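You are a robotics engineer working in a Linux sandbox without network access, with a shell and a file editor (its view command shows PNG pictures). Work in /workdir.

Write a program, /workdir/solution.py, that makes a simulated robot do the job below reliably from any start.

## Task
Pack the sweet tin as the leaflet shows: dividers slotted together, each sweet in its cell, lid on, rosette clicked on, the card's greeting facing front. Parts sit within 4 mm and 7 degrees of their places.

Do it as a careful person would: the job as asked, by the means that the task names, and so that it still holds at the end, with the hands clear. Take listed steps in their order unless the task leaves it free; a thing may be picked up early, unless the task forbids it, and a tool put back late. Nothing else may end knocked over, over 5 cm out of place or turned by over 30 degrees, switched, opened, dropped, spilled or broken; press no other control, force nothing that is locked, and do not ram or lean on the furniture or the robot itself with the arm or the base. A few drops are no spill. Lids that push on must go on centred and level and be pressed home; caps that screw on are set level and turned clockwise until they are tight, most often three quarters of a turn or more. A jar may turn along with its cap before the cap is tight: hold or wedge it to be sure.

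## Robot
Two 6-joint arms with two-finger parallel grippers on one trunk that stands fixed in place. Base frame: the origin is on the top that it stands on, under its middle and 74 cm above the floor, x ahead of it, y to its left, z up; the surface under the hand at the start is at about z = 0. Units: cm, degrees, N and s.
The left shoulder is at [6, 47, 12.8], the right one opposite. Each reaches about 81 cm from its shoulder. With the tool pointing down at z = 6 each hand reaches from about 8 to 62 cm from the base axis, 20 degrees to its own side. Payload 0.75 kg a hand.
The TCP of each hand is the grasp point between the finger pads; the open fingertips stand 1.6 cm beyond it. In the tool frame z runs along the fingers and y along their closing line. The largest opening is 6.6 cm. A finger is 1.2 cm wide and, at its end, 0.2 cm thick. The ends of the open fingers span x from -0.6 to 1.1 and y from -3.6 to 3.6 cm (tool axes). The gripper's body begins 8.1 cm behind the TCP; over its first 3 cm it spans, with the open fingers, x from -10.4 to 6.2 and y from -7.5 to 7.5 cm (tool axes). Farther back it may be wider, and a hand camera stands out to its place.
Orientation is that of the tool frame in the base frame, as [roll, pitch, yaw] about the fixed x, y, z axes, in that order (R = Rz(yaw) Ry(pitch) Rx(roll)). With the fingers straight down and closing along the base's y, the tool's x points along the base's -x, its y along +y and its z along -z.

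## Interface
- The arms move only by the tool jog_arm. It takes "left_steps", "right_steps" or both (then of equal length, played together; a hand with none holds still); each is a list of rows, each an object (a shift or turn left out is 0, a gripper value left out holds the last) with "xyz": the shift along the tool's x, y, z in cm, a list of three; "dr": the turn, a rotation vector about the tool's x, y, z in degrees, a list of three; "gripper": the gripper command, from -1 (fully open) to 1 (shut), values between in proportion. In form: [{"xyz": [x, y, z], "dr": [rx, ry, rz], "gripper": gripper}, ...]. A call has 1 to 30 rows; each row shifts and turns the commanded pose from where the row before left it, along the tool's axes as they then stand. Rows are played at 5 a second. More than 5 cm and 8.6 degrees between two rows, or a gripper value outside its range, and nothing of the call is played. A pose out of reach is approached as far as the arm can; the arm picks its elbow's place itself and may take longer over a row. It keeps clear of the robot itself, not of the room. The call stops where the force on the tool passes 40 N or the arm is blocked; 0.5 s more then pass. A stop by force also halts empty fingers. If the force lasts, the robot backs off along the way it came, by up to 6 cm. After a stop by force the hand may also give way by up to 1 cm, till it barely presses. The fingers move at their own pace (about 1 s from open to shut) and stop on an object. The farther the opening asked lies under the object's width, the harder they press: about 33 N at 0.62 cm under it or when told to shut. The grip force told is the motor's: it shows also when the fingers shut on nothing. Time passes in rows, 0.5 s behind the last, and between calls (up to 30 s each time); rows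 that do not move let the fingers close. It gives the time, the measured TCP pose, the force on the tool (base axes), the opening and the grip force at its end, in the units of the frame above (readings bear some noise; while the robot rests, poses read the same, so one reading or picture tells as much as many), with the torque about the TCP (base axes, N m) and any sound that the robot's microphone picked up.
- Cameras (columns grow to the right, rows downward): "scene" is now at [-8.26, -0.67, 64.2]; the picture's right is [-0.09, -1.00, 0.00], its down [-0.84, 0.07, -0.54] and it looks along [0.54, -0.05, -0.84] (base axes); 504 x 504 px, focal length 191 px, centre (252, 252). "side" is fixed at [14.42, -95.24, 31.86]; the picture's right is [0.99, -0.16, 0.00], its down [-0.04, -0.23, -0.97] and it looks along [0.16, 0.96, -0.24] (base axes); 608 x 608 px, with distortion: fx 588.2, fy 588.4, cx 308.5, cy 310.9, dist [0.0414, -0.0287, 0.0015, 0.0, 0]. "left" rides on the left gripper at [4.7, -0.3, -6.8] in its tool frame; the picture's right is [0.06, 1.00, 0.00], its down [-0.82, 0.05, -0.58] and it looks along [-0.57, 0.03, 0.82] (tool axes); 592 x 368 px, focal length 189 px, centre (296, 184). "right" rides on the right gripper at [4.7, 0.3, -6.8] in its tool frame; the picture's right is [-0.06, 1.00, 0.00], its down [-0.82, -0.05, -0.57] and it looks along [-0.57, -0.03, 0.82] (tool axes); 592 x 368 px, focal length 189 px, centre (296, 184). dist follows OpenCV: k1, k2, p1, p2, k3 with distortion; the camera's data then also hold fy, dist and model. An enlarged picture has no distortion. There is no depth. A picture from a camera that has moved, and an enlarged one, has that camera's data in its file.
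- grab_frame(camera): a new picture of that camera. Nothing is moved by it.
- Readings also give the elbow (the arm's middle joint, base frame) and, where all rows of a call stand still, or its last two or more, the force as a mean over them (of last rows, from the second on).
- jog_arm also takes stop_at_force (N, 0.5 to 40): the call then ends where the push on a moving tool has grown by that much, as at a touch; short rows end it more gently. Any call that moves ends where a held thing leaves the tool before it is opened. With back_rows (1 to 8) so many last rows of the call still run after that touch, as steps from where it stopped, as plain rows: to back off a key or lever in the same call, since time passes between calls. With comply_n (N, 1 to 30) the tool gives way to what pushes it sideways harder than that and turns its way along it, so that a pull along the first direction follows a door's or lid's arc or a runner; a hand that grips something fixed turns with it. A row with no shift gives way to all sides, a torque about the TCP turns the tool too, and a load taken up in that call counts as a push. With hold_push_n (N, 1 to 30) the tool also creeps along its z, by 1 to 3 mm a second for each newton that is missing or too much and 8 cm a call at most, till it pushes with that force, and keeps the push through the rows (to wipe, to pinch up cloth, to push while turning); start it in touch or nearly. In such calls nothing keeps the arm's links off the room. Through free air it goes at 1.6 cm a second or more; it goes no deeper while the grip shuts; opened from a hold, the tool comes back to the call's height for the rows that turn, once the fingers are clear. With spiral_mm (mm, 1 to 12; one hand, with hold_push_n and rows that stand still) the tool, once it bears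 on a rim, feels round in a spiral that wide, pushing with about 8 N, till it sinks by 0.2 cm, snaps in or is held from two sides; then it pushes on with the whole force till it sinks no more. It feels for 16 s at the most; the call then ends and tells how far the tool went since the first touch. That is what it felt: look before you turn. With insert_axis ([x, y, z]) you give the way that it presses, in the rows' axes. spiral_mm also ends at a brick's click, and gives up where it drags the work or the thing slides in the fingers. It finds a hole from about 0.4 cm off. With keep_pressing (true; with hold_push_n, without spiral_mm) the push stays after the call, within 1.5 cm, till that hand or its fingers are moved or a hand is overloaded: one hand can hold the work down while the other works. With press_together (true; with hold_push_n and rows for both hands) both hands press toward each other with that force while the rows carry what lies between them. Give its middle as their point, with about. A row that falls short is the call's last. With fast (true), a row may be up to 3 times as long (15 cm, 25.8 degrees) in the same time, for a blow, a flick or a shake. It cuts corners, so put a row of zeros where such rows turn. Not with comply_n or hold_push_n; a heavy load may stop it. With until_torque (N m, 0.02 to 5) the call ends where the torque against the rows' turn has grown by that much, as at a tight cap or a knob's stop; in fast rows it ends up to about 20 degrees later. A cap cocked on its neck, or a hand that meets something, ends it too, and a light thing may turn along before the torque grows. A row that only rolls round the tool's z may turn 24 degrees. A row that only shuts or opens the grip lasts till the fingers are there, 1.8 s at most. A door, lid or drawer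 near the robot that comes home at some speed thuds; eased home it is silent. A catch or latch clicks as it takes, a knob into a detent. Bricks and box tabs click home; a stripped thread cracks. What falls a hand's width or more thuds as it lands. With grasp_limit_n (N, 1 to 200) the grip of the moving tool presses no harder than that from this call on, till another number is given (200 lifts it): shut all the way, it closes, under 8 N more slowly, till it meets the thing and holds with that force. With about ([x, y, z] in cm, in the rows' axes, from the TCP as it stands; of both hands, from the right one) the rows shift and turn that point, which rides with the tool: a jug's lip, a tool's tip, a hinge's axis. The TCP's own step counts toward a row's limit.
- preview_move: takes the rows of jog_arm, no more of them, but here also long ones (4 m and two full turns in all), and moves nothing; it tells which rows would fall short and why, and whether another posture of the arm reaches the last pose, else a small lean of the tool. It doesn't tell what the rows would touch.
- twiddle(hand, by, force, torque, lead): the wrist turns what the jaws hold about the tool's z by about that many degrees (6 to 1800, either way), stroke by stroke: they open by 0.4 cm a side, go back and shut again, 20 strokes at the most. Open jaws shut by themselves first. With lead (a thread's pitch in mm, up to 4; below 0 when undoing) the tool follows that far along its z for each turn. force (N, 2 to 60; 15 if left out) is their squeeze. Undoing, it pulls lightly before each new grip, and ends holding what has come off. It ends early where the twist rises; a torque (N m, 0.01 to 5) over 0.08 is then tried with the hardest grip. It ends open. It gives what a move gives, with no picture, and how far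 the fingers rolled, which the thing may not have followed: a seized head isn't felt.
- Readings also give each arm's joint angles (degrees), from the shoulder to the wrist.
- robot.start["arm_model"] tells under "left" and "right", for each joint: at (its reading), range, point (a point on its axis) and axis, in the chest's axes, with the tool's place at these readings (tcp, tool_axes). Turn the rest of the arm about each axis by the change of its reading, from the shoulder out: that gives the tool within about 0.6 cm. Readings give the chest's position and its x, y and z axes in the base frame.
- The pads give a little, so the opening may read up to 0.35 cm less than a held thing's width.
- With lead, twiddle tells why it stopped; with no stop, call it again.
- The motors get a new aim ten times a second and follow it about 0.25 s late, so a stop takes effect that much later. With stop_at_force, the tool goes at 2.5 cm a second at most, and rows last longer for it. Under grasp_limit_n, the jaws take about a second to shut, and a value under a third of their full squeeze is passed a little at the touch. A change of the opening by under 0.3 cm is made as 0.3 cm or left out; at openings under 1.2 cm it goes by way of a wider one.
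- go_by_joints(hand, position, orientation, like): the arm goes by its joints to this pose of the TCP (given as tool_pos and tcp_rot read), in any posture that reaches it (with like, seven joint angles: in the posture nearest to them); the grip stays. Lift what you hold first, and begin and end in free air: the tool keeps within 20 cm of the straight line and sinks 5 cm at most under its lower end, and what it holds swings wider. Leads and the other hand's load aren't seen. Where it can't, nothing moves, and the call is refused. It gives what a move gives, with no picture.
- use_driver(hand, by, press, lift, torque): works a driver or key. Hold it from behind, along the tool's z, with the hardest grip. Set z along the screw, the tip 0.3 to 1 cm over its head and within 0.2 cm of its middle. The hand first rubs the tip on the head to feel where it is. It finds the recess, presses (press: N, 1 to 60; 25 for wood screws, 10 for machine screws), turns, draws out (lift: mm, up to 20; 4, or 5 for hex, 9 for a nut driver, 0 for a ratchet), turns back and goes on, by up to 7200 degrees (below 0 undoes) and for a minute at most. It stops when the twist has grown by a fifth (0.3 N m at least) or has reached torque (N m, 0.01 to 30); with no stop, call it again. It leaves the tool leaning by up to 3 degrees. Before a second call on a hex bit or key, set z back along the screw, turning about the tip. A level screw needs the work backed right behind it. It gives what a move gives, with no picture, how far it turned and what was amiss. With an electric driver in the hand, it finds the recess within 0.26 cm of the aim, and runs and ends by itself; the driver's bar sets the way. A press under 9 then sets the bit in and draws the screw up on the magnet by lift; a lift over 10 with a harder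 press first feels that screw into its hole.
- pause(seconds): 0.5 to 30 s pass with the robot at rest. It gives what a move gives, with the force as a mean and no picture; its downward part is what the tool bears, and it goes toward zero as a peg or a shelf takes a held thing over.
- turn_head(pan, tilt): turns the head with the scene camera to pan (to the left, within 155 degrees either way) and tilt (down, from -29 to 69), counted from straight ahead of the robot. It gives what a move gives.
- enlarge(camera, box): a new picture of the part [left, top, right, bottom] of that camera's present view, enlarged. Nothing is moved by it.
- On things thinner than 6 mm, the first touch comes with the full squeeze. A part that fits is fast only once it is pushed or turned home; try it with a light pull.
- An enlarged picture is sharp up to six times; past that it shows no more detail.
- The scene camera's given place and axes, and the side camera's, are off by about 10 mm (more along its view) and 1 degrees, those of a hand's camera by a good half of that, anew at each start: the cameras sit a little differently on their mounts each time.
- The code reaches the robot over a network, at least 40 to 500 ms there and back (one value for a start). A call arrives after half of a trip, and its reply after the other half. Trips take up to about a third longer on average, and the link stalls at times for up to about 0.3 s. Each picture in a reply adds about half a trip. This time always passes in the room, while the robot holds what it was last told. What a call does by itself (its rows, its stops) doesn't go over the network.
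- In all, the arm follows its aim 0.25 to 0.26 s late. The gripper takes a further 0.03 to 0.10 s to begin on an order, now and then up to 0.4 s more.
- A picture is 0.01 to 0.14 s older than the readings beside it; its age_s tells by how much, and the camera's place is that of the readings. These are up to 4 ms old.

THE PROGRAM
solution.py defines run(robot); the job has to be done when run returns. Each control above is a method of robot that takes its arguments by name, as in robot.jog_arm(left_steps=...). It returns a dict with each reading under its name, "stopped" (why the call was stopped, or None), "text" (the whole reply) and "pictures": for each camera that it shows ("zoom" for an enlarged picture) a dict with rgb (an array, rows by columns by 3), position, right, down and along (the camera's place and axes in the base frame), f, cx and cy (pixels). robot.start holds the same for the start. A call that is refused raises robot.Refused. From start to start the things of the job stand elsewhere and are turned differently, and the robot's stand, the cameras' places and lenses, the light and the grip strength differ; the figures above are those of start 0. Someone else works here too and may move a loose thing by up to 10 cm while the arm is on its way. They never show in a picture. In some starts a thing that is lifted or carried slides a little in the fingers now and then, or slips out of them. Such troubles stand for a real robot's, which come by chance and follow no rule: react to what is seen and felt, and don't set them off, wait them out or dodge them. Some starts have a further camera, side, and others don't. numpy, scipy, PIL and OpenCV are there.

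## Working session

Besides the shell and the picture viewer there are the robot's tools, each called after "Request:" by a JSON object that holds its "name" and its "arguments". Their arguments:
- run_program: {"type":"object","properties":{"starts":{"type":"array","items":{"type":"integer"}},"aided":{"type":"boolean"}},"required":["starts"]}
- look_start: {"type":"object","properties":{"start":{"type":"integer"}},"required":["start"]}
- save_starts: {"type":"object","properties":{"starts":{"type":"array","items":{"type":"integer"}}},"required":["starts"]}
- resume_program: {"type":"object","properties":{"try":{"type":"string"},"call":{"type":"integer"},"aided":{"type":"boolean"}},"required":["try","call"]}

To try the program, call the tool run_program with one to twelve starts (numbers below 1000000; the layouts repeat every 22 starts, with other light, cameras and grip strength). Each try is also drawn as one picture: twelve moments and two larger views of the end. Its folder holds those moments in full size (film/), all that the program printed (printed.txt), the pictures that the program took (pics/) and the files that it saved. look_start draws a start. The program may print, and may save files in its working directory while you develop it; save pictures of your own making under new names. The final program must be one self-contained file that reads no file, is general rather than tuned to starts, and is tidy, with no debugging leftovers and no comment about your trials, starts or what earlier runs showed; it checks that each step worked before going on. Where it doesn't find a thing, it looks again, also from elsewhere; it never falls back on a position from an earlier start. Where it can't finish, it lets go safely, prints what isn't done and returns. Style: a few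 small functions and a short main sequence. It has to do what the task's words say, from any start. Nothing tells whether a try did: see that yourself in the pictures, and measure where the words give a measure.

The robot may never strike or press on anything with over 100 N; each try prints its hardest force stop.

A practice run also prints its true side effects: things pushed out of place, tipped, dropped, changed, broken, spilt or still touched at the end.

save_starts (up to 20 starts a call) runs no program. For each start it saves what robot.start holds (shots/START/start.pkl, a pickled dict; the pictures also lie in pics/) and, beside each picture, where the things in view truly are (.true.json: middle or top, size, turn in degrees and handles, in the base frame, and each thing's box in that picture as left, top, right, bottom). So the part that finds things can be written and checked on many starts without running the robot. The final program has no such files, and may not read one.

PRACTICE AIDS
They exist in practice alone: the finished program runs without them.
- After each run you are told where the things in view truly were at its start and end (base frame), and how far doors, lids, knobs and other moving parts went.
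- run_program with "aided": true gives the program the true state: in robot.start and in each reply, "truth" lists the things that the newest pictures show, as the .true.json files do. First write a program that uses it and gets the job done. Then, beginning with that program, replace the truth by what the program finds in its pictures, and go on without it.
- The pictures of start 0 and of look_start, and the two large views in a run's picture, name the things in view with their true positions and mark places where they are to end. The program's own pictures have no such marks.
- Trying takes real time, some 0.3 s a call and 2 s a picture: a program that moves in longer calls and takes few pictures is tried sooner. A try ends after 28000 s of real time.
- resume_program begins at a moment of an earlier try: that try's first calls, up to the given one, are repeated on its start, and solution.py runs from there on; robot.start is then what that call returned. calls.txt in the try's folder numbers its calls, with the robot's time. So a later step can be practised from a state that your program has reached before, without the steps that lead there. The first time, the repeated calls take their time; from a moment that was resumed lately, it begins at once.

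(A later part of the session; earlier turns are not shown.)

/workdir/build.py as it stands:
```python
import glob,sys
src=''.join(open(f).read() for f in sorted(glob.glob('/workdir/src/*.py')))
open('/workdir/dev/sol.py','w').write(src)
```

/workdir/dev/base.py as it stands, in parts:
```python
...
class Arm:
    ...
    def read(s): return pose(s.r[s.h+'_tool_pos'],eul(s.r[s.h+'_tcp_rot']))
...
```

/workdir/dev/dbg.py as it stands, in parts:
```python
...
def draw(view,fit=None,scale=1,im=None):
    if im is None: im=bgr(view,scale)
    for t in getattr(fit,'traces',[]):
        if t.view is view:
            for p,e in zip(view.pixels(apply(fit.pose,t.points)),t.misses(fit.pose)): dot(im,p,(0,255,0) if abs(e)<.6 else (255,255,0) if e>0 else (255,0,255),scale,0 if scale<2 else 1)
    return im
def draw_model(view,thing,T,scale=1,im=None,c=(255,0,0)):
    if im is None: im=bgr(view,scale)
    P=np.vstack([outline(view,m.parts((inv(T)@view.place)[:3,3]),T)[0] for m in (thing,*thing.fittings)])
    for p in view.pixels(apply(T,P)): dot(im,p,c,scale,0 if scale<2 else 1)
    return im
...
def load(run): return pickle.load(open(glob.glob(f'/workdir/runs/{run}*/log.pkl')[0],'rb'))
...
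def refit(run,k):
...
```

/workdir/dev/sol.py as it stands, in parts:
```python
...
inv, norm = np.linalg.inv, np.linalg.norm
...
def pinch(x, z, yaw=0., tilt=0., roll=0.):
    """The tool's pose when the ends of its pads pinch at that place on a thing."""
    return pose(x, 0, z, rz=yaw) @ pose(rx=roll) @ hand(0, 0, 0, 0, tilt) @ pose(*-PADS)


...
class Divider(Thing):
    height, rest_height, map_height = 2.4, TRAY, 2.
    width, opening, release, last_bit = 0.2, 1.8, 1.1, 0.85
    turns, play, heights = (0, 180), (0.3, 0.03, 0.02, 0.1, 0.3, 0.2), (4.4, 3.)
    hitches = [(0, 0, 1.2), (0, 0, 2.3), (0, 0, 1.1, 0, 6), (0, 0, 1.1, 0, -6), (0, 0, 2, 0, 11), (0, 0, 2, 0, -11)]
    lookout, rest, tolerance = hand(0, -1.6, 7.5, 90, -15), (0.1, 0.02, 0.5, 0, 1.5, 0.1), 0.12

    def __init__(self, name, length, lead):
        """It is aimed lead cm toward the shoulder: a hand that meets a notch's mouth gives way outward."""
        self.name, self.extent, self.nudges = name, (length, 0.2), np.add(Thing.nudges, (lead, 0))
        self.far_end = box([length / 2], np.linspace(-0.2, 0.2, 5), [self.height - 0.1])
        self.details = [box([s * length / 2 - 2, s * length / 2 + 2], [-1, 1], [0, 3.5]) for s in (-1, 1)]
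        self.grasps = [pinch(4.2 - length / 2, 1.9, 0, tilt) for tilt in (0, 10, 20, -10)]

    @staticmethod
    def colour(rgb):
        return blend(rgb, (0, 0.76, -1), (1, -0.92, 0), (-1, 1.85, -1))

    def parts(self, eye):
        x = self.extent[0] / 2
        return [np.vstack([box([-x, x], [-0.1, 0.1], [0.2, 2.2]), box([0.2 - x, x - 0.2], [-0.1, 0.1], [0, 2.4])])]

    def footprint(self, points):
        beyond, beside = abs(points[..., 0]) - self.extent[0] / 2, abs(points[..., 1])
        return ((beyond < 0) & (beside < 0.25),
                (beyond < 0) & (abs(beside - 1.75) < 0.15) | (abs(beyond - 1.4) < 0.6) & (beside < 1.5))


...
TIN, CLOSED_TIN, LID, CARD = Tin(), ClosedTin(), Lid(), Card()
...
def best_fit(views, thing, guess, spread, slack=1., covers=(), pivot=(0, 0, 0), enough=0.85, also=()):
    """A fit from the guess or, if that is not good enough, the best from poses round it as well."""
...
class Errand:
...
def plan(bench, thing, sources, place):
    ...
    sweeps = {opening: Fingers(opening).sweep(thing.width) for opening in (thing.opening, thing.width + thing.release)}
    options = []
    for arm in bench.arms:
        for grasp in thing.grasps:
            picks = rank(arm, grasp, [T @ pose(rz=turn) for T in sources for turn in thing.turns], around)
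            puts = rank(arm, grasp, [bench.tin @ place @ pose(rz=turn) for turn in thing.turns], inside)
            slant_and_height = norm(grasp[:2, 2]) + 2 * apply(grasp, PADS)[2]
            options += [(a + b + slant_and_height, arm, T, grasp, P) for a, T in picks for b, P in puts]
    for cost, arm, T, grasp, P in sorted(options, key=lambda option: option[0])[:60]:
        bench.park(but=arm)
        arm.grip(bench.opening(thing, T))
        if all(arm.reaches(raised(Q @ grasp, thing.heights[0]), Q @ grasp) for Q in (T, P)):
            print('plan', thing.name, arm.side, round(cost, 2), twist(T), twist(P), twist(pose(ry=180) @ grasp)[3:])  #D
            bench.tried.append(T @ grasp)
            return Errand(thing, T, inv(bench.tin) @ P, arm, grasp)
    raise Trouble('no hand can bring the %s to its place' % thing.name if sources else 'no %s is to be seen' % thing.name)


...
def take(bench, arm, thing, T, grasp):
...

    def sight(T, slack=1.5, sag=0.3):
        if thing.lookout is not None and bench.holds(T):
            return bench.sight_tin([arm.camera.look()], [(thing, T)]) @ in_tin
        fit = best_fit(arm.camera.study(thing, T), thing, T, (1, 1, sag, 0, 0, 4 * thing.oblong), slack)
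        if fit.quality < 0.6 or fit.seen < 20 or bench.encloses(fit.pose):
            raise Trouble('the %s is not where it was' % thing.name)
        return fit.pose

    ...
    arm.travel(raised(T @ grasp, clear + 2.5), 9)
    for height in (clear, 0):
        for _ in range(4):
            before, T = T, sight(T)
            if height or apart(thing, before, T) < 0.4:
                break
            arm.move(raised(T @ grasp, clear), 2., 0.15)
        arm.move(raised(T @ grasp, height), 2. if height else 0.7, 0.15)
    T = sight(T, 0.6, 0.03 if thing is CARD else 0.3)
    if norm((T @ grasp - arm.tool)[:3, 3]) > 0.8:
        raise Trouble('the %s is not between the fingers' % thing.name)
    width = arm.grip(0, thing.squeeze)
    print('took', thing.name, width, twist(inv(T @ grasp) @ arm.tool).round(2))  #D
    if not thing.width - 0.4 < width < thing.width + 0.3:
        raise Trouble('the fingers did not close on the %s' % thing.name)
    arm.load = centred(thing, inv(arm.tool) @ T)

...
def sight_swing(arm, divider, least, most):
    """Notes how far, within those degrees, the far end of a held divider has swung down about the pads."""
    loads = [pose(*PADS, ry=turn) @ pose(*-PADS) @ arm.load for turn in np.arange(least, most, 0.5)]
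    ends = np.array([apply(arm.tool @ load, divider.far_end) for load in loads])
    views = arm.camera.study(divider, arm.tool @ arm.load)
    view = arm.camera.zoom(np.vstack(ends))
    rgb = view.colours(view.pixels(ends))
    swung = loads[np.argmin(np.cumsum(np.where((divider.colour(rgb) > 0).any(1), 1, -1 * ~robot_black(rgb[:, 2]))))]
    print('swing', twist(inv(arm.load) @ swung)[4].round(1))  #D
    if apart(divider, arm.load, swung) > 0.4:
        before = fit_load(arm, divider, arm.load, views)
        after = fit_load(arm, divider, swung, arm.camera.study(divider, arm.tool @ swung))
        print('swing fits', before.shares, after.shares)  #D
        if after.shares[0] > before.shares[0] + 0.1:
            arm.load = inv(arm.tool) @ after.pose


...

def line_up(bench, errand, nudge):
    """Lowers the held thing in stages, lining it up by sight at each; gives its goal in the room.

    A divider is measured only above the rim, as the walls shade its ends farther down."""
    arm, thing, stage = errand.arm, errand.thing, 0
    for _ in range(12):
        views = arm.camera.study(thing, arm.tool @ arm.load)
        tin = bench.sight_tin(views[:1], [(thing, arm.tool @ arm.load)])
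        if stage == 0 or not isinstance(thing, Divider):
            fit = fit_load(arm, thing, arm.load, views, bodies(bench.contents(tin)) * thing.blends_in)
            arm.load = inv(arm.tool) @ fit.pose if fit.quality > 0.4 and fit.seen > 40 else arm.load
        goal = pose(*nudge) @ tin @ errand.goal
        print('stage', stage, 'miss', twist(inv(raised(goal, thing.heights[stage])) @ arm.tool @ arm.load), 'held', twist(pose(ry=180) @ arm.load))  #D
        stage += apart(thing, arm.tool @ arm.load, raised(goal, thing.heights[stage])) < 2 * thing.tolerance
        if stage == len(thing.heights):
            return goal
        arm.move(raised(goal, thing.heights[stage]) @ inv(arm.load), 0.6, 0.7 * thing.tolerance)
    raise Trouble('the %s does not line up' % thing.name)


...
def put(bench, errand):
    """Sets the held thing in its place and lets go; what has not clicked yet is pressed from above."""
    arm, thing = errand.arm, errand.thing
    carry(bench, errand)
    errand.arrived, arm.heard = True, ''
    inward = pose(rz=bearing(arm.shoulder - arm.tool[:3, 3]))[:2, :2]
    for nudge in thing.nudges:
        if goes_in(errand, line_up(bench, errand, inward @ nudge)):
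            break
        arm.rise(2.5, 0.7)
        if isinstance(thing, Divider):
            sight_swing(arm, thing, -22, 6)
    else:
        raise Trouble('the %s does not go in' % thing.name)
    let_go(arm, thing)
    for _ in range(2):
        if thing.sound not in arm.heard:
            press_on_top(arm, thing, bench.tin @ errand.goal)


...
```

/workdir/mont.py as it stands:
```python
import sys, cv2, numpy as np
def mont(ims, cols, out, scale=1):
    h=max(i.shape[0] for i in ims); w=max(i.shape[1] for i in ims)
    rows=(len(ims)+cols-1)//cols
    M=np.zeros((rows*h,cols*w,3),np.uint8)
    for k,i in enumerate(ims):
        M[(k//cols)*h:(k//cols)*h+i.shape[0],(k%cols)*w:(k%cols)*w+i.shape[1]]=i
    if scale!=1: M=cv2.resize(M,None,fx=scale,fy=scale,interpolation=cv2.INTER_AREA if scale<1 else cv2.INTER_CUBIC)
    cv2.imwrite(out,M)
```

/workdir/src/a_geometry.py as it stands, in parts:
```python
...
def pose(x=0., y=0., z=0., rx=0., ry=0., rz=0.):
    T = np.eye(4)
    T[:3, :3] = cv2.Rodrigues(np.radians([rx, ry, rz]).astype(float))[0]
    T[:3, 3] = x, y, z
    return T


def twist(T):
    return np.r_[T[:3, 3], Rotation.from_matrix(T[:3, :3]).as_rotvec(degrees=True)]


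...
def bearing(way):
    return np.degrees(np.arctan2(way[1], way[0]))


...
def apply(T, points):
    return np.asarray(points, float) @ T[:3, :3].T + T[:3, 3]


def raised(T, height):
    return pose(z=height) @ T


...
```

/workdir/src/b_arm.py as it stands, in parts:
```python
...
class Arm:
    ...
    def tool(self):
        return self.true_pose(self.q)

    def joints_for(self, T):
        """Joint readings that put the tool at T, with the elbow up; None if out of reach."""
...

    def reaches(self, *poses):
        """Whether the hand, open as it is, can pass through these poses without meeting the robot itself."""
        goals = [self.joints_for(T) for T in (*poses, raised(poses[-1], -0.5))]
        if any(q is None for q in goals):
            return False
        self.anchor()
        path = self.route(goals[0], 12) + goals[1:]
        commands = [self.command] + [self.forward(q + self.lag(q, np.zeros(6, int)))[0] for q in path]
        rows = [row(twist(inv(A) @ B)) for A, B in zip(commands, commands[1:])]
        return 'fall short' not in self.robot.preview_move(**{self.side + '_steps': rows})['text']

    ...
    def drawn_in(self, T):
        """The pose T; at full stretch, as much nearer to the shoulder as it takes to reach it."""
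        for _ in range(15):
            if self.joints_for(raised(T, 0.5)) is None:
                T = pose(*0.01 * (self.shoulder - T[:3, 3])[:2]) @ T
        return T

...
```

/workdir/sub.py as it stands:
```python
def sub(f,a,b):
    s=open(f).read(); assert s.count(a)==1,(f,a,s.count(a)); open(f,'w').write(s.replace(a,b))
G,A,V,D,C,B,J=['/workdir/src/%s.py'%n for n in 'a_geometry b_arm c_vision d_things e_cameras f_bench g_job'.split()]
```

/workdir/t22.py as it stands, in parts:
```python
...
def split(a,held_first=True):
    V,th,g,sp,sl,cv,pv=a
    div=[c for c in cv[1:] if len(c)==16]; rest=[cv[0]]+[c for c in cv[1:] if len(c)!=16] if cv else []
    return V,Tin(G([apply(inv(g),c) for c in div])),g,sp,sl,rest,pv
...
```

```bash
cd /workdir; awk '/^STATE s0 /{p=1} /^STATE s2 /{exit} p{print}' runs/052_start128/printed.txt | grep -v 'scene\|^stage\|^down\| tin q' | cut -c1-150 | head -50;  awk '/^short 0.7/{p=1} /^STATE s5 /{exit} p{print}' runs/052_start128/printed.txt | grep -v 'scene' | cut -c1-150 | head -50; grep -c "not between" runs/04[4-9]*/printed.txt | grep -v ':0'
```

```text
STATE s0 call 119 time 193.3
plan long divider left 3.89 [38.08 43.1   0.51 -0.    0.   -0.95] [ 22.99   0.     0.6   -0.    -0.   -90.77] [ 0. -0.  0.]
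  #37 long divider q0.90 w0.77 n398 d [-0.13  0.01 -0.25  0.    0.   -0.  ]
  #38 long divider q0.91 w0.84 n441 d [ 0.01  0.01 -0.04 -0.    0.   -0.07]
  #39 long divider q0.84 w0.73 n532 d [-1.62 -0.02  0.59 -0.    0.   -0.01]
TROUBLE the long divider is not between the fingers
tin [ 20.24   0.04   0.    -0.    -0.   -90.77] berth [ 20.   0.   0.   0.   0. -90.]
plan long divider left 3.91 [38.07 39.63  0.32 -0.    0.   -0.99] [ 22.99  -0.     0.6   -0.    -0.   -90.77] [ 0. -0.  0.]
  #51 long divider q0.92 w0.82 n400 d [-0.18  0.01 -0.08 -0.    0.    0.08]
  #52 long divider q0.94 w0.86 n431 d [ 0.01 -0.02 -0.02 -0.    0.   -0.12]
  #53 long divider q0.83 w0.70 n544 d [-1.54 -0.03  0.56  0.    0.    0.06]
TROUBLE the long divider is not between the fingers
tin [ 20.24   0.04   0.    -0.    -0.   -90.77] berth [ 20.   0.   0.   0.   0. -90.]
plan long divider left 4.06 [38.1  43.12  0.34 -0.    0.   -0.96] [ 22.99  -0.     0.6   -0.    -0.   -90.77] [ 0. 10.  0.]
  #65 long divider q0.95 w0.84 n349 d [-0.2  -0.01 -0.06  0.    0.   -0.  ]
  #66 long divider q0.97 w0.86 n389 d [ 0.04  0.01 -0.03  0.    0.    0.02]
  #67 long divider q0.96 w0.87 n503 d [ 0.07  0.01  0.01 -0.    0.   -0.06]
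took long divider 0.07 [ 0.02 -0.01 -0.01  0.03 -0.09 -0.27]
swing -0.5
  #69 long divider q0.97 w0.87 n580 d [-0.02  0.02  0.03 -0.    0.03  0.01]
  #71 long divider q0.96 w0.87 n581 d [ 0.01 -0.    0.02 -0.01  0.13 -0.  ]
  #73 long divider q0.96 w0.87 n582 d [0.   0.   0.02 0.   0.12 0.  ]
  #76 long divider q0.66 w0.46 n633 d [ 0.04  0.03  0.06 -0.    0.21  0.12]
inspect long divider 0.66 [0.46 0.67] [ 0.04  0.03  0.06 -0.    0.21  0.12]
STATE s1 call 234 time 346.7
plan long divider left 3.89 [38.06 39.62  0.33 -0.    0.   -0.97] [ 17.45   0.03   0.6   -0.    -0.   -90.81] [ 0. -0.  0.]
  #77 long divider q0.94 w0.82 n406 d [-0.14 -0.02 -0.07 -0.    0.   -0.05]
  #78 long divider q0.93 w0.84 n439 d [ 0.01 -0.   -0.    0.    0.    0.03]
  #79 long divider q0.82 w0.70 n542 d [-1.59 -0.02  0.54 -0.    0.    0.02]
TROUBLE the long divider is not between the fingers
tin [ 20.24   0.04   0.    -0.    -0.   -90.78] berth [ 20.   0.   0.   0.   0. -90.]
plan long divider left 4.06 [38.06 39.62  0.32 -0.    0.   -0.97] [ 17.49   0.07   0.6   -0.    -0.   -90.78] [ 0. 10.  0.]
  #91 long divider q0.97 w0.85 n354 d [-0.14  0.01 -0.05 -0.    0.   -0.04]
  #92 long divider q0.97 w0.84 n418 d [-0.02 -0.01 -0.03 -0.    0.    0.06]
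  #93 long divider q0.96 w0.87 n520 d [ 0.01  0.    0.01  0.    0.   -0.08]
took long divider 0.07 [-0.04 -0.06 -0.07  0.23 -0.04 -0.09]
swing -0.5
  #95 long divider q0.97 w0.87 n580 d [ 0.01  0.06  0.03 -0.01  0.07  0.32]
  #97 long divider q0.96 w0.87 n583 d [ 0.    0.    0.02 -0.    0.13  0.  ]
  #100 long divider q0.74 w0.51 n637 d [ 0.02 -0.02  0.09  0.    0.06  0.02]
inspect long divider 0.74 [0.51 0.77] [ 0.02 -0.02  0.09  0.    0.06  0.02]
short 0.7
  #169 tin q0.85 w0.62 n455 d [ 0.37  0.09  0.03 -0.22  0.05  0.11]
  #170 short divider q0.90 w0.70 n459 d [  0.12   0.17   1.71   0.   -12.75  -0.11]
inspect short divider 0.9 [0.7  0.89] [  0.12   0.17   1.71   0.   -12.75  -0.11]
plan short divider left 4.33 [ 20.45  -0.07   2.31  -0.08 -12.75  -0.81] [20.33 -0.25  0.6   0.    0.   -0.7 ] [ 0. -0.  0.]
  #171 tin q0.92 w0.86 n511 d [-0.27 -0.05  0.05 -0.26 -0.19 -0.05]
  #172 tin q0.90 w0.81 n461 d [-0.02 -0.08  0.02 -0.55 -0.13 -0.06]
  #173 tin q0.86 w0.73 n389 d [ 0.07  0.04  0.07 -0.48 -0.28 -0.11]
took short divider 0.07 [ 0.07 -0.03  0.02 -0.03  0.18 -0.13]
swing -0.5
  #174 tin q0.89 w0.84 n484 d [-0.26  0.04  0.01 -0.38 -1.5   0.07]
  #175 short divider q0.99 w0.86 n462 d [ 0.09  0.02  0.03 -0.    0.07  0.  ]
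stage 0 miss [ 0.05 -0.27  1.59  1.52 -0.3  -0.28] held [ 3.71  0.02 -2.94 -0.   -0.11  0.  ]
  #176 tin q0.87 w0.77 n508 d [-0.05  0.01  0.05 -0.08 -1.36 -0.01]
  #177 short divider q0.99 w0.86 n462 d [-0.01  0.    0.03  0.01  0.22  0.01]
stage 0 miss [ 0.   -0.02  0.01 -0.2   0.39 -0.07] held [ 3.71  0.02 -2.91  0.    0.11  0.01]
  #178 tin q0.81 w0.77 n499 d [ 0.04 -0.04 -0.   -0.36 -1.25  0.01]
stage 1 miss [ 0.02  0.01  0.02 -0.02 -0.24 -0.12] held [ 3.71  0.02 -2.91  0.    0.11  0.01]
down [-0.01  0.04  1.44  0.01  0.24 -0.05] [-1.1, 5.4, -1.3]
down [ 0.11 -0.24  1.23 -1.12 -0.41 -0.05] [-1.8, 5.3, 8.5]
swing -0.5
  #179 tin q0.95 w0.86 n513 d [ 0.23  0.05  0.02 -0.16 -0.14 -0.05]
  #180 short divider q0.99 w0.87 n463 d [ 0.    0.    0.05 -0.   -0.04 -0.  ]
stage 0 miss [ 0.16 -0.13 -0.8  -2.25 -0.41 -0.12] held [ 3.71  0.02 -2.86  0.    0.06  0.01]
  #181 tin q0.94 w0.85 n512 d [-0.04  0.03  0.04 -0.14 -0.12 -0.06]
  #182 short divider q0.99 w0.87 n459 d [-0.   -0.    0.03 -0.    0.17 -0.  ]
stage 0 miss [ 0.07 -0.09 -0.12 -0.06  0.17 -0.  ] held [ 3.71  0.02 -2.84 -0.    0.24  0.  ]
  #183 tin q0.94 w0.85 n479 d [ 0.   -0.02  0.04 -0.4  -0.11  0.02]
stage 1 miss [ 0.04 -0.    0.04 -0.05 -0.22  0.14] held [ 3.71  0.02 -2.84 -0.    0.24  0.  ]
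down [-0.06  0.09  1.45  0.07  0.05  0.21] [-2.0, 6.6, -1.8]
down [ 0.04 -0.11  1.24 -0.75 -0.21  0.12] [0.2, 4.3, 13.0]
swing -0.5
  #184 tin q0.95 w0.85 n502 d [ 0.05 -0.    0.01 -0.25  0.11  0.01]
  #185 short divider q0.99 w0.87 n462 d [-0.   -0.    0.04 -0.   -0.04  0.  ]
stage 0 miss [ 0.24  0.09 -0.63 -0.99 -0.06  0.1 ] held [ 3.71  0.02 -2.8  -0.01  0.2   0.01]
  #186 tin q0.96 w0.91 n486 d [-0.03  0.01  0.06 -0.26  0.13  0.04]
  #187 short divider q1.00 w0.87 n460 d [-0.   -0.    0.02 -0.01  0.14 -0.01]
stage 0 miss [ 0.   -0.07  0.02  0.1   0.02  0.01] held [ 3.7   0.02 -2.79 -0.02  0.34  0.  ]
  #188 tin q0.95 w0.87 n498 d [ 0.02 -0.02  0.03 -0.34  0.05 -0.01]
stage 1 miss [ 0.13  0.04  0.06  0.07 -0.17 -0.01] held [ 3.7   0.02 -2.79 -0.02  0.34  0.  ]
down [ 0.07 -0.07  1.66 -0.22 -0.18  0.05] [2.2, -4.4, -0.3]
down [ 0.07 -0.11  0.18 -0.21 -0.    0.11] [2.1, -5.1, 3.5]
  #189 tin q0.88 w0.69 n521 d [-0.04 -0.02  0.01  0.11  0.1  -0.46]
  #190 short divider q0.75 w0.56 n560 d [-0.02  0.02 -0.01  0.    0.7   0.23]
inspect short divider 0.75 [0.56 0.77] [-0.02  0.02 -0.01  0.    0.7   0.23]
runs/044_start104/printed.txt:1
runs/046_start75/printed.txt:6
runs/048_start118/printed.txt:1
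runs/049_start118/printed.txt:1
runs/049_start128/printed.txt:1
```

```bash
cd /workdir; python - <<'E'
import sys; sys.path.insert(0,'dev')
from dbg import *
a=refit('052_start128',39); f=best_fit(*a); ims=[]
for v in a[0]:
    im=draw_model(v,a[1],a[2],1); im=draw(v,f,1,im); ims.append(im)
mont(ims,3,'v/a.png')
for sp in [(1,1,.3,0,0,4),(1,1,.1,0,0,4),(1,1,.03,0,0,4),(.2,.2,.1,0,0,1)]:
    for k in (39,53,79):
        a=list(refit('052_start128',k)); a[3]=sp; f=best_fit(*a); print(sp,k,f.quality,f.shares,twist(inv(a[2])@f.pose))
E
```

```text
(1, 1, 0.3, 0, 0, 4) 39 0.845600298454785 [0.73 0.8 ] [-1.62 -0.02  0.59 -0.    0.   -0.01]
(1, 1, 0.3, 0, 0, 4) 53 0.8391209707700512 [0.7 0.8] [-1.55 -0.03  0.57  0.    0.    0.06]
(1, 1, 0.3, 0, 0, 4) 79 0.8191718738281496 [0.65 0.78] [-1.58 -0.02  0.53 -0.    0.    0.02]
(1, 1, 0.1, 0, 0, 4) 39 0.7791028495344235 [0.87 0.72] [ 0.02 -0.02  0.   -0.    0.   -0.03]
(1, 1, 0.1, 0, 0, 4) 53 0.7783716999679721 [0.87 0.72] [ 0.05 -0.03 -0.01 -0.    0.    0.03]
(1, 1, 0.1, 0, 0, 4) 79 0.778929276625532 [0.87 0.72] [ 0.02 -0.01 -0.04 -0.    0.    0.  ]
(1, 1, 0.03, 0, 0, 4) 39 0.7791028495344235 [0.87 0.72] [ 0.02 -0.02  0.   -0.    0.   -0.03]
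(1, 1, 0.03, 0, 0, 4) 53 0.7783716999679721 [0.87 0.72] [ 0.05 -0.03 -0.01 -0.    0.    0.03]
(1, 1, 0.03, 0, 0, 4) 79 0.778775761229007 [0.87 0.72] [ 0.02 -0.01 -0.04 -0.    0.    0.  ]
(0.2, 0.2, 0.1, 0, 0, 1) 39 0.7791028495344235 [0.87 0.72] [ 0.02 -0.02  0.   -0.    0.   -0.03]
(0.2, 0.2, 0.1, 0, 0, 1) 53 0.8320456491826532 [0.65 0.79] [-0.7  -0.03  0.26  0.    0.    0.05]
(0.2, 0.2, 0.1, 0, 0, 1) 79 0.8260865167132886 [0.7  0.79] [-0.87 -0.02  0.28  0.    0.    0.02]
```

View /workdir/v/a.png

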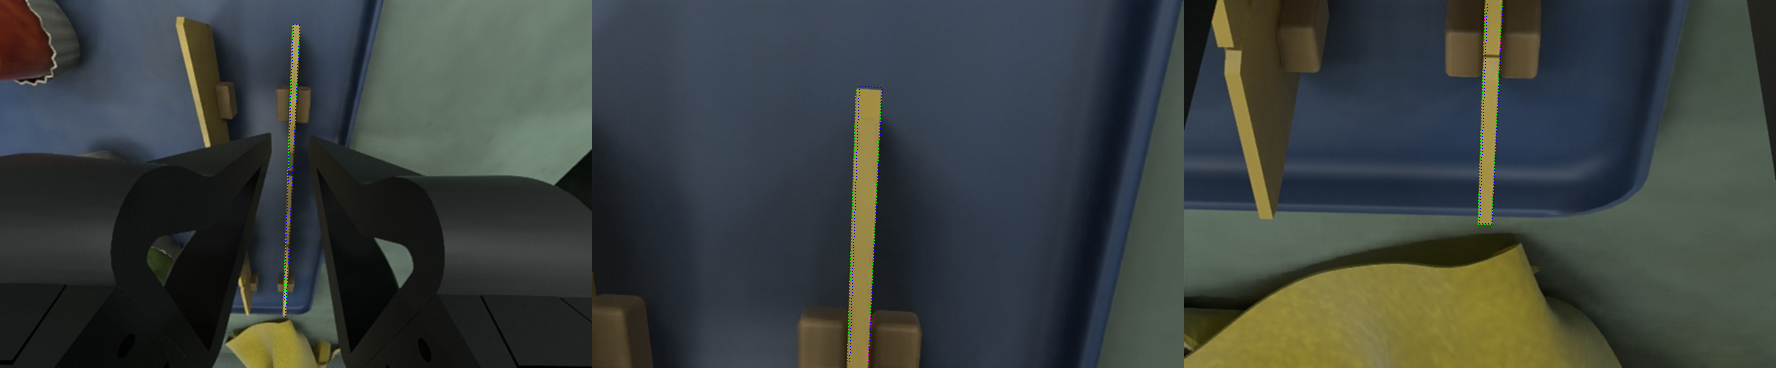

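```bash
cd /workdir; awk '/^STATE s4 /{p=1} /^short 0.7/{exit} p{print}' runs/052_start128/printed.txt | grep -v 'scene\| tin q' | cut -c1-150 | head -24; python - <<'E'
import sys,re; sys.path.insert(0,'dev')
from dbg import *
L=open('runs/052_start128/printed.txt').read().split('STATE s4 ')[1]
ks=[int(k) for k in re.findall(r'#(\d+) short divider',L)]; print(ks)
ims=[]
for k in (ks[5],ks[6],ks[10]):
    a=refit('052_start128',k); f=best_fit(*a,.6)
    for v in a[0]:
        im=draw_model(v,a[1],a[2],1); im=draw(v,f,1,im); ims.append(im)
mont(ims,3,'v/a.png')
E
```

```text
STATE s4 call 506 time 737.7
plan short divider right 4.25 [ 30.61 -23.14   0.65   0.     0.    89.25] [20.29 -0.36  0.6   0.    0.   -0.65] [ 0. -0.  0.]
  #148 short divider q0.96 w0.87 n526 d [-0.16 -0.14 -0.17  0.    0.   -0.13]
  #149 short divider q0.90 w0.73 n555 d [-0.18  0.03  0.06  0.    0.    0.11]
  #150 short divider q0.84 w0.70 n556 d [-0.04 -0.03 -0.06  0.    0.    0.02]
took short divider 0.07 [-0.04  0.02 -0.07  0.12 -0.03 -0.21]
swing 4.0
  #151 short divider q0.98 w0.73 n508 d [-1.37 -0.01 -0.1   0.15  1.31  0.05]
  #152 short divider q0.97 w0.73 n548 d [-0.16 -0.01 -0.01  0.07  0.22 -0.06]
swing fits [0.73 0.95] [0.73 0.94]
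  #154 short divider q0.99 w0.73 n486 d [-1.37 -0.01 -0.1   0.15  1.31  0.05]
stage 0 miss [-1.22 -0.31  1.53 -0.26  1.14 -0.17] held [ 2.13 -0.01 -3.16  0.15  1.34  0.05]
  #156 short divider q0.97 w0.70 n512 d [ 0.88 -0.01  0.01 -0.08 -0.12 -0.07]
stage 0 miss [ 0.87 -0.01 -0.08  0.17  0.01 -0.12] held [ 3.01 -0.02 -3.17  0.07  1.21 -0.02]
  #158 short divider q0.99 w0.73 n529 d [ 0.19  0.   -0.01  0.05  0.2  -0.02]
stage 0 miss [ 0.13  0.02  0.08  0.04  0.53 -0.17] held [ 3.19 -0.01 -3.19  0.12  1.42 -0.04]
stage 1 miss [ 0.09 -0.02  0.03  0.12 -0.29  0.03] held [ 3.19 -0.01 -3.19  0.12  1.42 -0.04]
down [ 0.02  0.06  1.59  0.29 -0.16 -0.17] [0.3, 1.4, 0.6]
down [ 0.02  0.24  0.95  0.89 -0.2  -0.15] [-0.1, 0.9, 9.6]
swing -22.0
  #160 short divider q0.79 w0.00 n562 d [ 1.03 -0.    0.02 -1.04 -0.65  0.34]
  #161 short divider q0.84 w0.00 n676 d [-0.16  0.02 -0.02 -0.37  0.15  0.8 ]
swing fits [0.   0.87] [0.   0.83]
  #163 short divider q0.81 w0.00 n553 d [ 0.93  0.    0.02 -0.96 -0.7   0.32]
[148, 149, 150, 151, 152, 154, 156, 158, 160, 161, 163, 165, 167, 170, 175, 177, 180, 182, 185, 187, 190]
```

View /workdir/v/a.png

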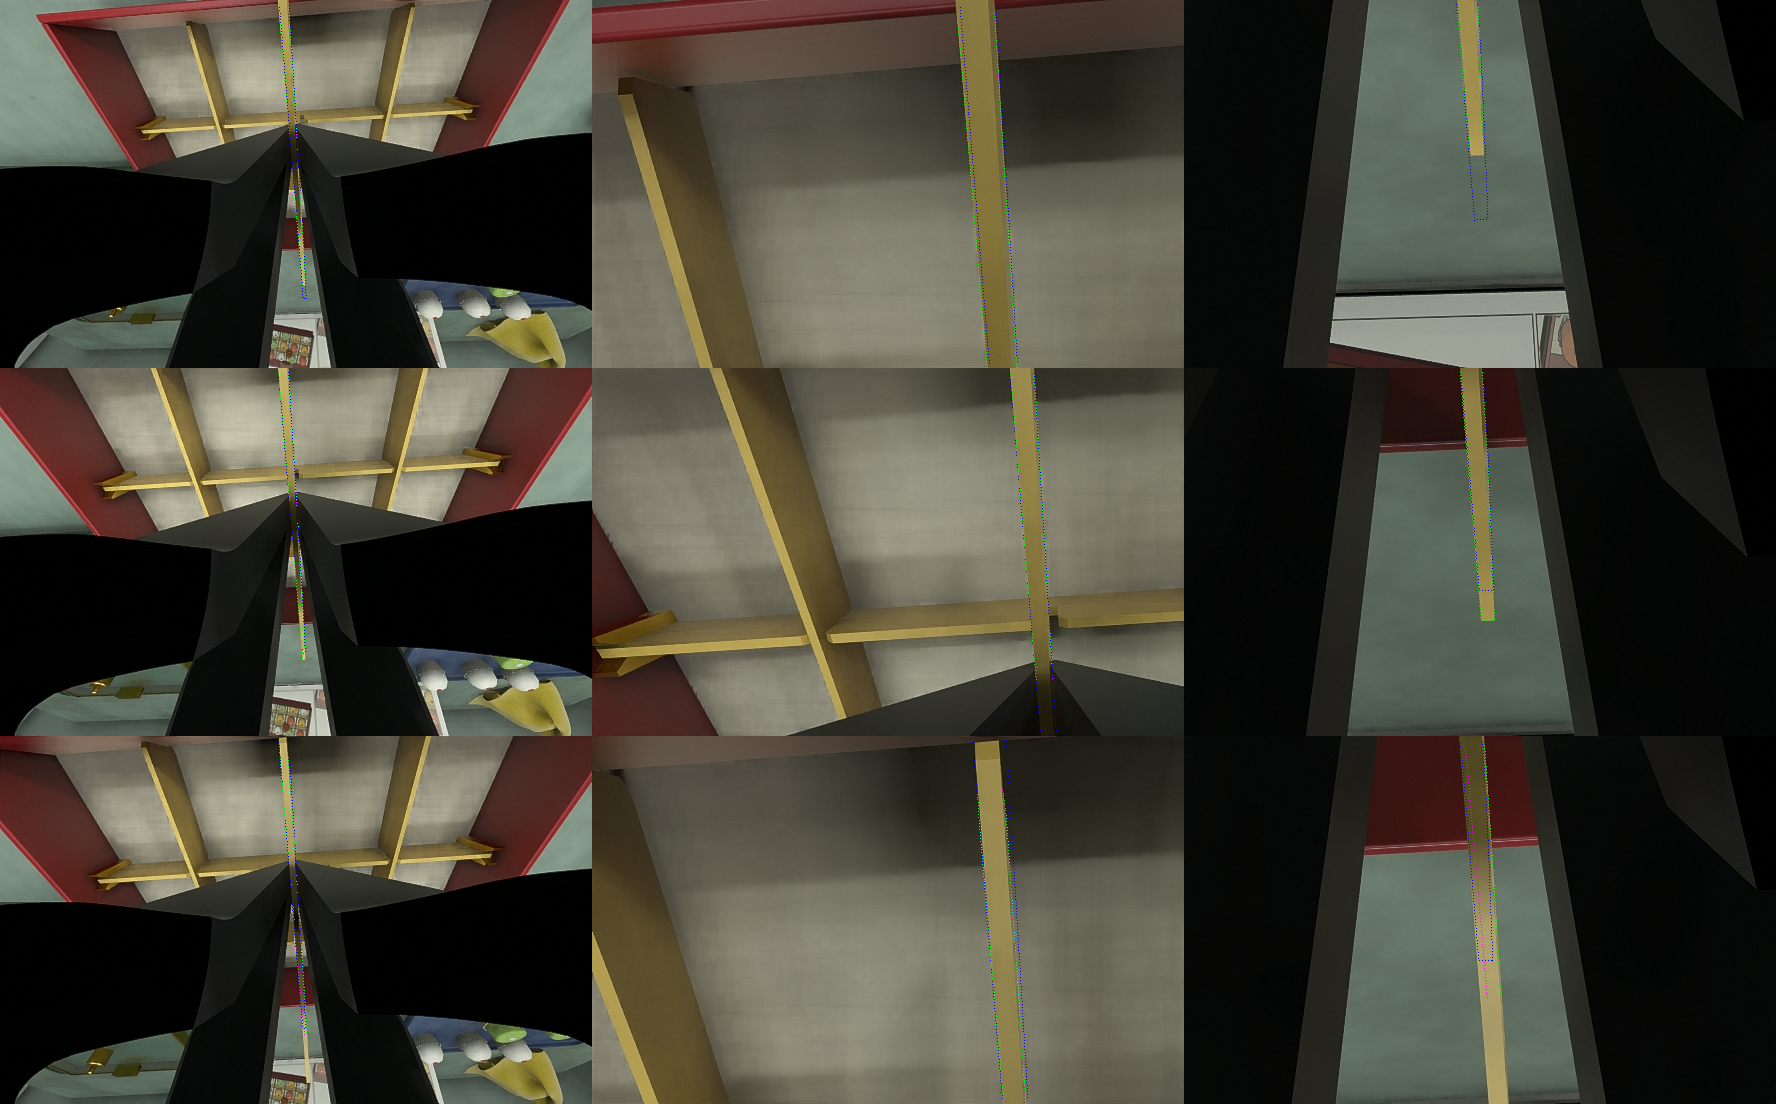

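```bash
cd /workdir; cat > e4.py <<'E'
from sub import *
sub(D,"pinch(4.2 - length / 2, 1.9, 0, tilt)","pinch(3.9 - length / 2, 1.9, 0, tilt)")
sub(D,"(0, 180), (0.3, 0.03, 0.02, 0.1, 0.3, 0.2), (4.4, 3.)","(0, 180), (0.12, 0.03, 0.02, 0.1, 0.3, 0.2), (4.4, 3.)")
sub(B,"if after.shares[0] > before.shares[0] + 0.1:","if after.shares[0] > max(before.shares[0] - 0.05, 0.3):")
sub(B,'''    def sight(T, slack=1.5, sag=0.3):''','''    def sight(T, slack=1.5, sag=0.3, enough=0.85):''')
sub(B,"(1, 1, sag, 0, 0, 4 * thing.oblong), slack)","(1, 1, sag, 0, 0, 4 * thing.oblong), slack, enough=enough)")
sub(B,"T = sight(T, 0.6, 0.03 if thing is CARD else 0.3)","T = sight(T, 0.6, 0.03 if thing is CARD else 0.3, 0.7)")
sub(A,'''    def reaches(self, *poses):
        """Whether the hand, open as it is, can pass through these poses without meeting the robot itself."""
        goals = [self.joints_for(T) for T in (*poses, raised(poses[-1], -0.5))]
''','''    def inward(self, T, distance, aside=0.):
        """The pose T shifted toward the shoulder, and to the side."""
        return pose(*apply(pose(rz=bearing(self.shoulder - T[:3, 3])), [distance, aside, 0])) @ T

    def reaches(self, *poses, margin=0.):
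        """Whether the hand, open as it is, can pass through these poses without meeting the robot itself."""
        goals = [self.joints_for(T) for T in (*poses, raised(self.inward(poses[-1], margin), -0.5))]
''')
sub(A,"T = pose(*0.01 * (self.shoulder - T[:3, 3])[:2]) @ T","T = self.inward(T, 0.6)")
sub(B,'''    for cost, arm, T, grasp, P in sorted(options, key=lambda option: option[0])[:60]:''','''    for margin, (cost, arm, T, grasp, P) in product((1., 0.), sorted(options, key=lambda option: option[0])[:60]):''')
sub(B,"thing.heights[0]), Q @ grasp) for Q in (T, P)):","thing.heights[0]), Q @ grasp, margin=margin) for Q in (T, P)):")
sub(B,"goal = pose(*nudge) @ tin @ errand.goal","goal = arm.inward(tin @ errand.goal, *nudge)")
sub(B,'''    inward = pose(rz=bearing(arm.shoulder - arm.tool[:3, 3]))[:2, :2]
''','')
sub(B,"line_up(bench, errand, inward @ nudge)","line_up(bench, errand, nudge)")
E
python e4.py; python build.py; cd dev; python -c "import sol"; cd ..; for n in 118 124 131; do python - <<E
import sys; sys.path.insert(0,'dev')
from dbg import *
log=load('052_start$n')
for i,l in enumerate(log):
    if l[0]=='jog_arm' and 'out of reach' in l[2]['text']: print($n,i,l[2]['left_tool_pos'],l[2]['left_tcp_rot'],l[2]['left_grip_width'],[x for x in l[2]['text'].split('\n') if 'reach' in x][0][:300])
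E
done
```

```text
118 459 [12.16, 34.5, 4.17] [179.0, 2.2, 120.8] 4.97 left hand out of reach, approached as far as the arm can: row 5 (row 5: the arm would meet the robot's body; short by 0.4 cm and 0.0 degrees)
124 711 [12.47, 35.19, 4.54] [179.8, 2.0, 119.5] 5.05 left hand out of reach, approached as far as the arm can: row 4 (row 4: the arm would meet the robot's body; short by 0.4 cm and 0.0 degrees)
124 737 [12.64, 35.05, 4.48] [179.9, 2.7, 119.5] 5.05 left hand out of reach, approached as far as the arm can: row 4 (row 4: the arm would meet the robot's body; short by 0.4 cm and 0.0 degrees)
131 731 [18.98, 41.67, 4.48] [177.5, -2.6, 147.7] 5.01 left hand out of reach, approached as far as the arm can: row 4 (row 4: the arm would meet the robot's body; short by 0.3 cm and 0.0 degrees)
131 759 [18.89, 41.5, 4.41] [177.6, -2.2, 147.5] 5.01 left hand out of reach, approached as far as the arm can: row 4 (row 4: the arm would meet the robot's body; short by 0.4 cm and 0.0 degrees)
```

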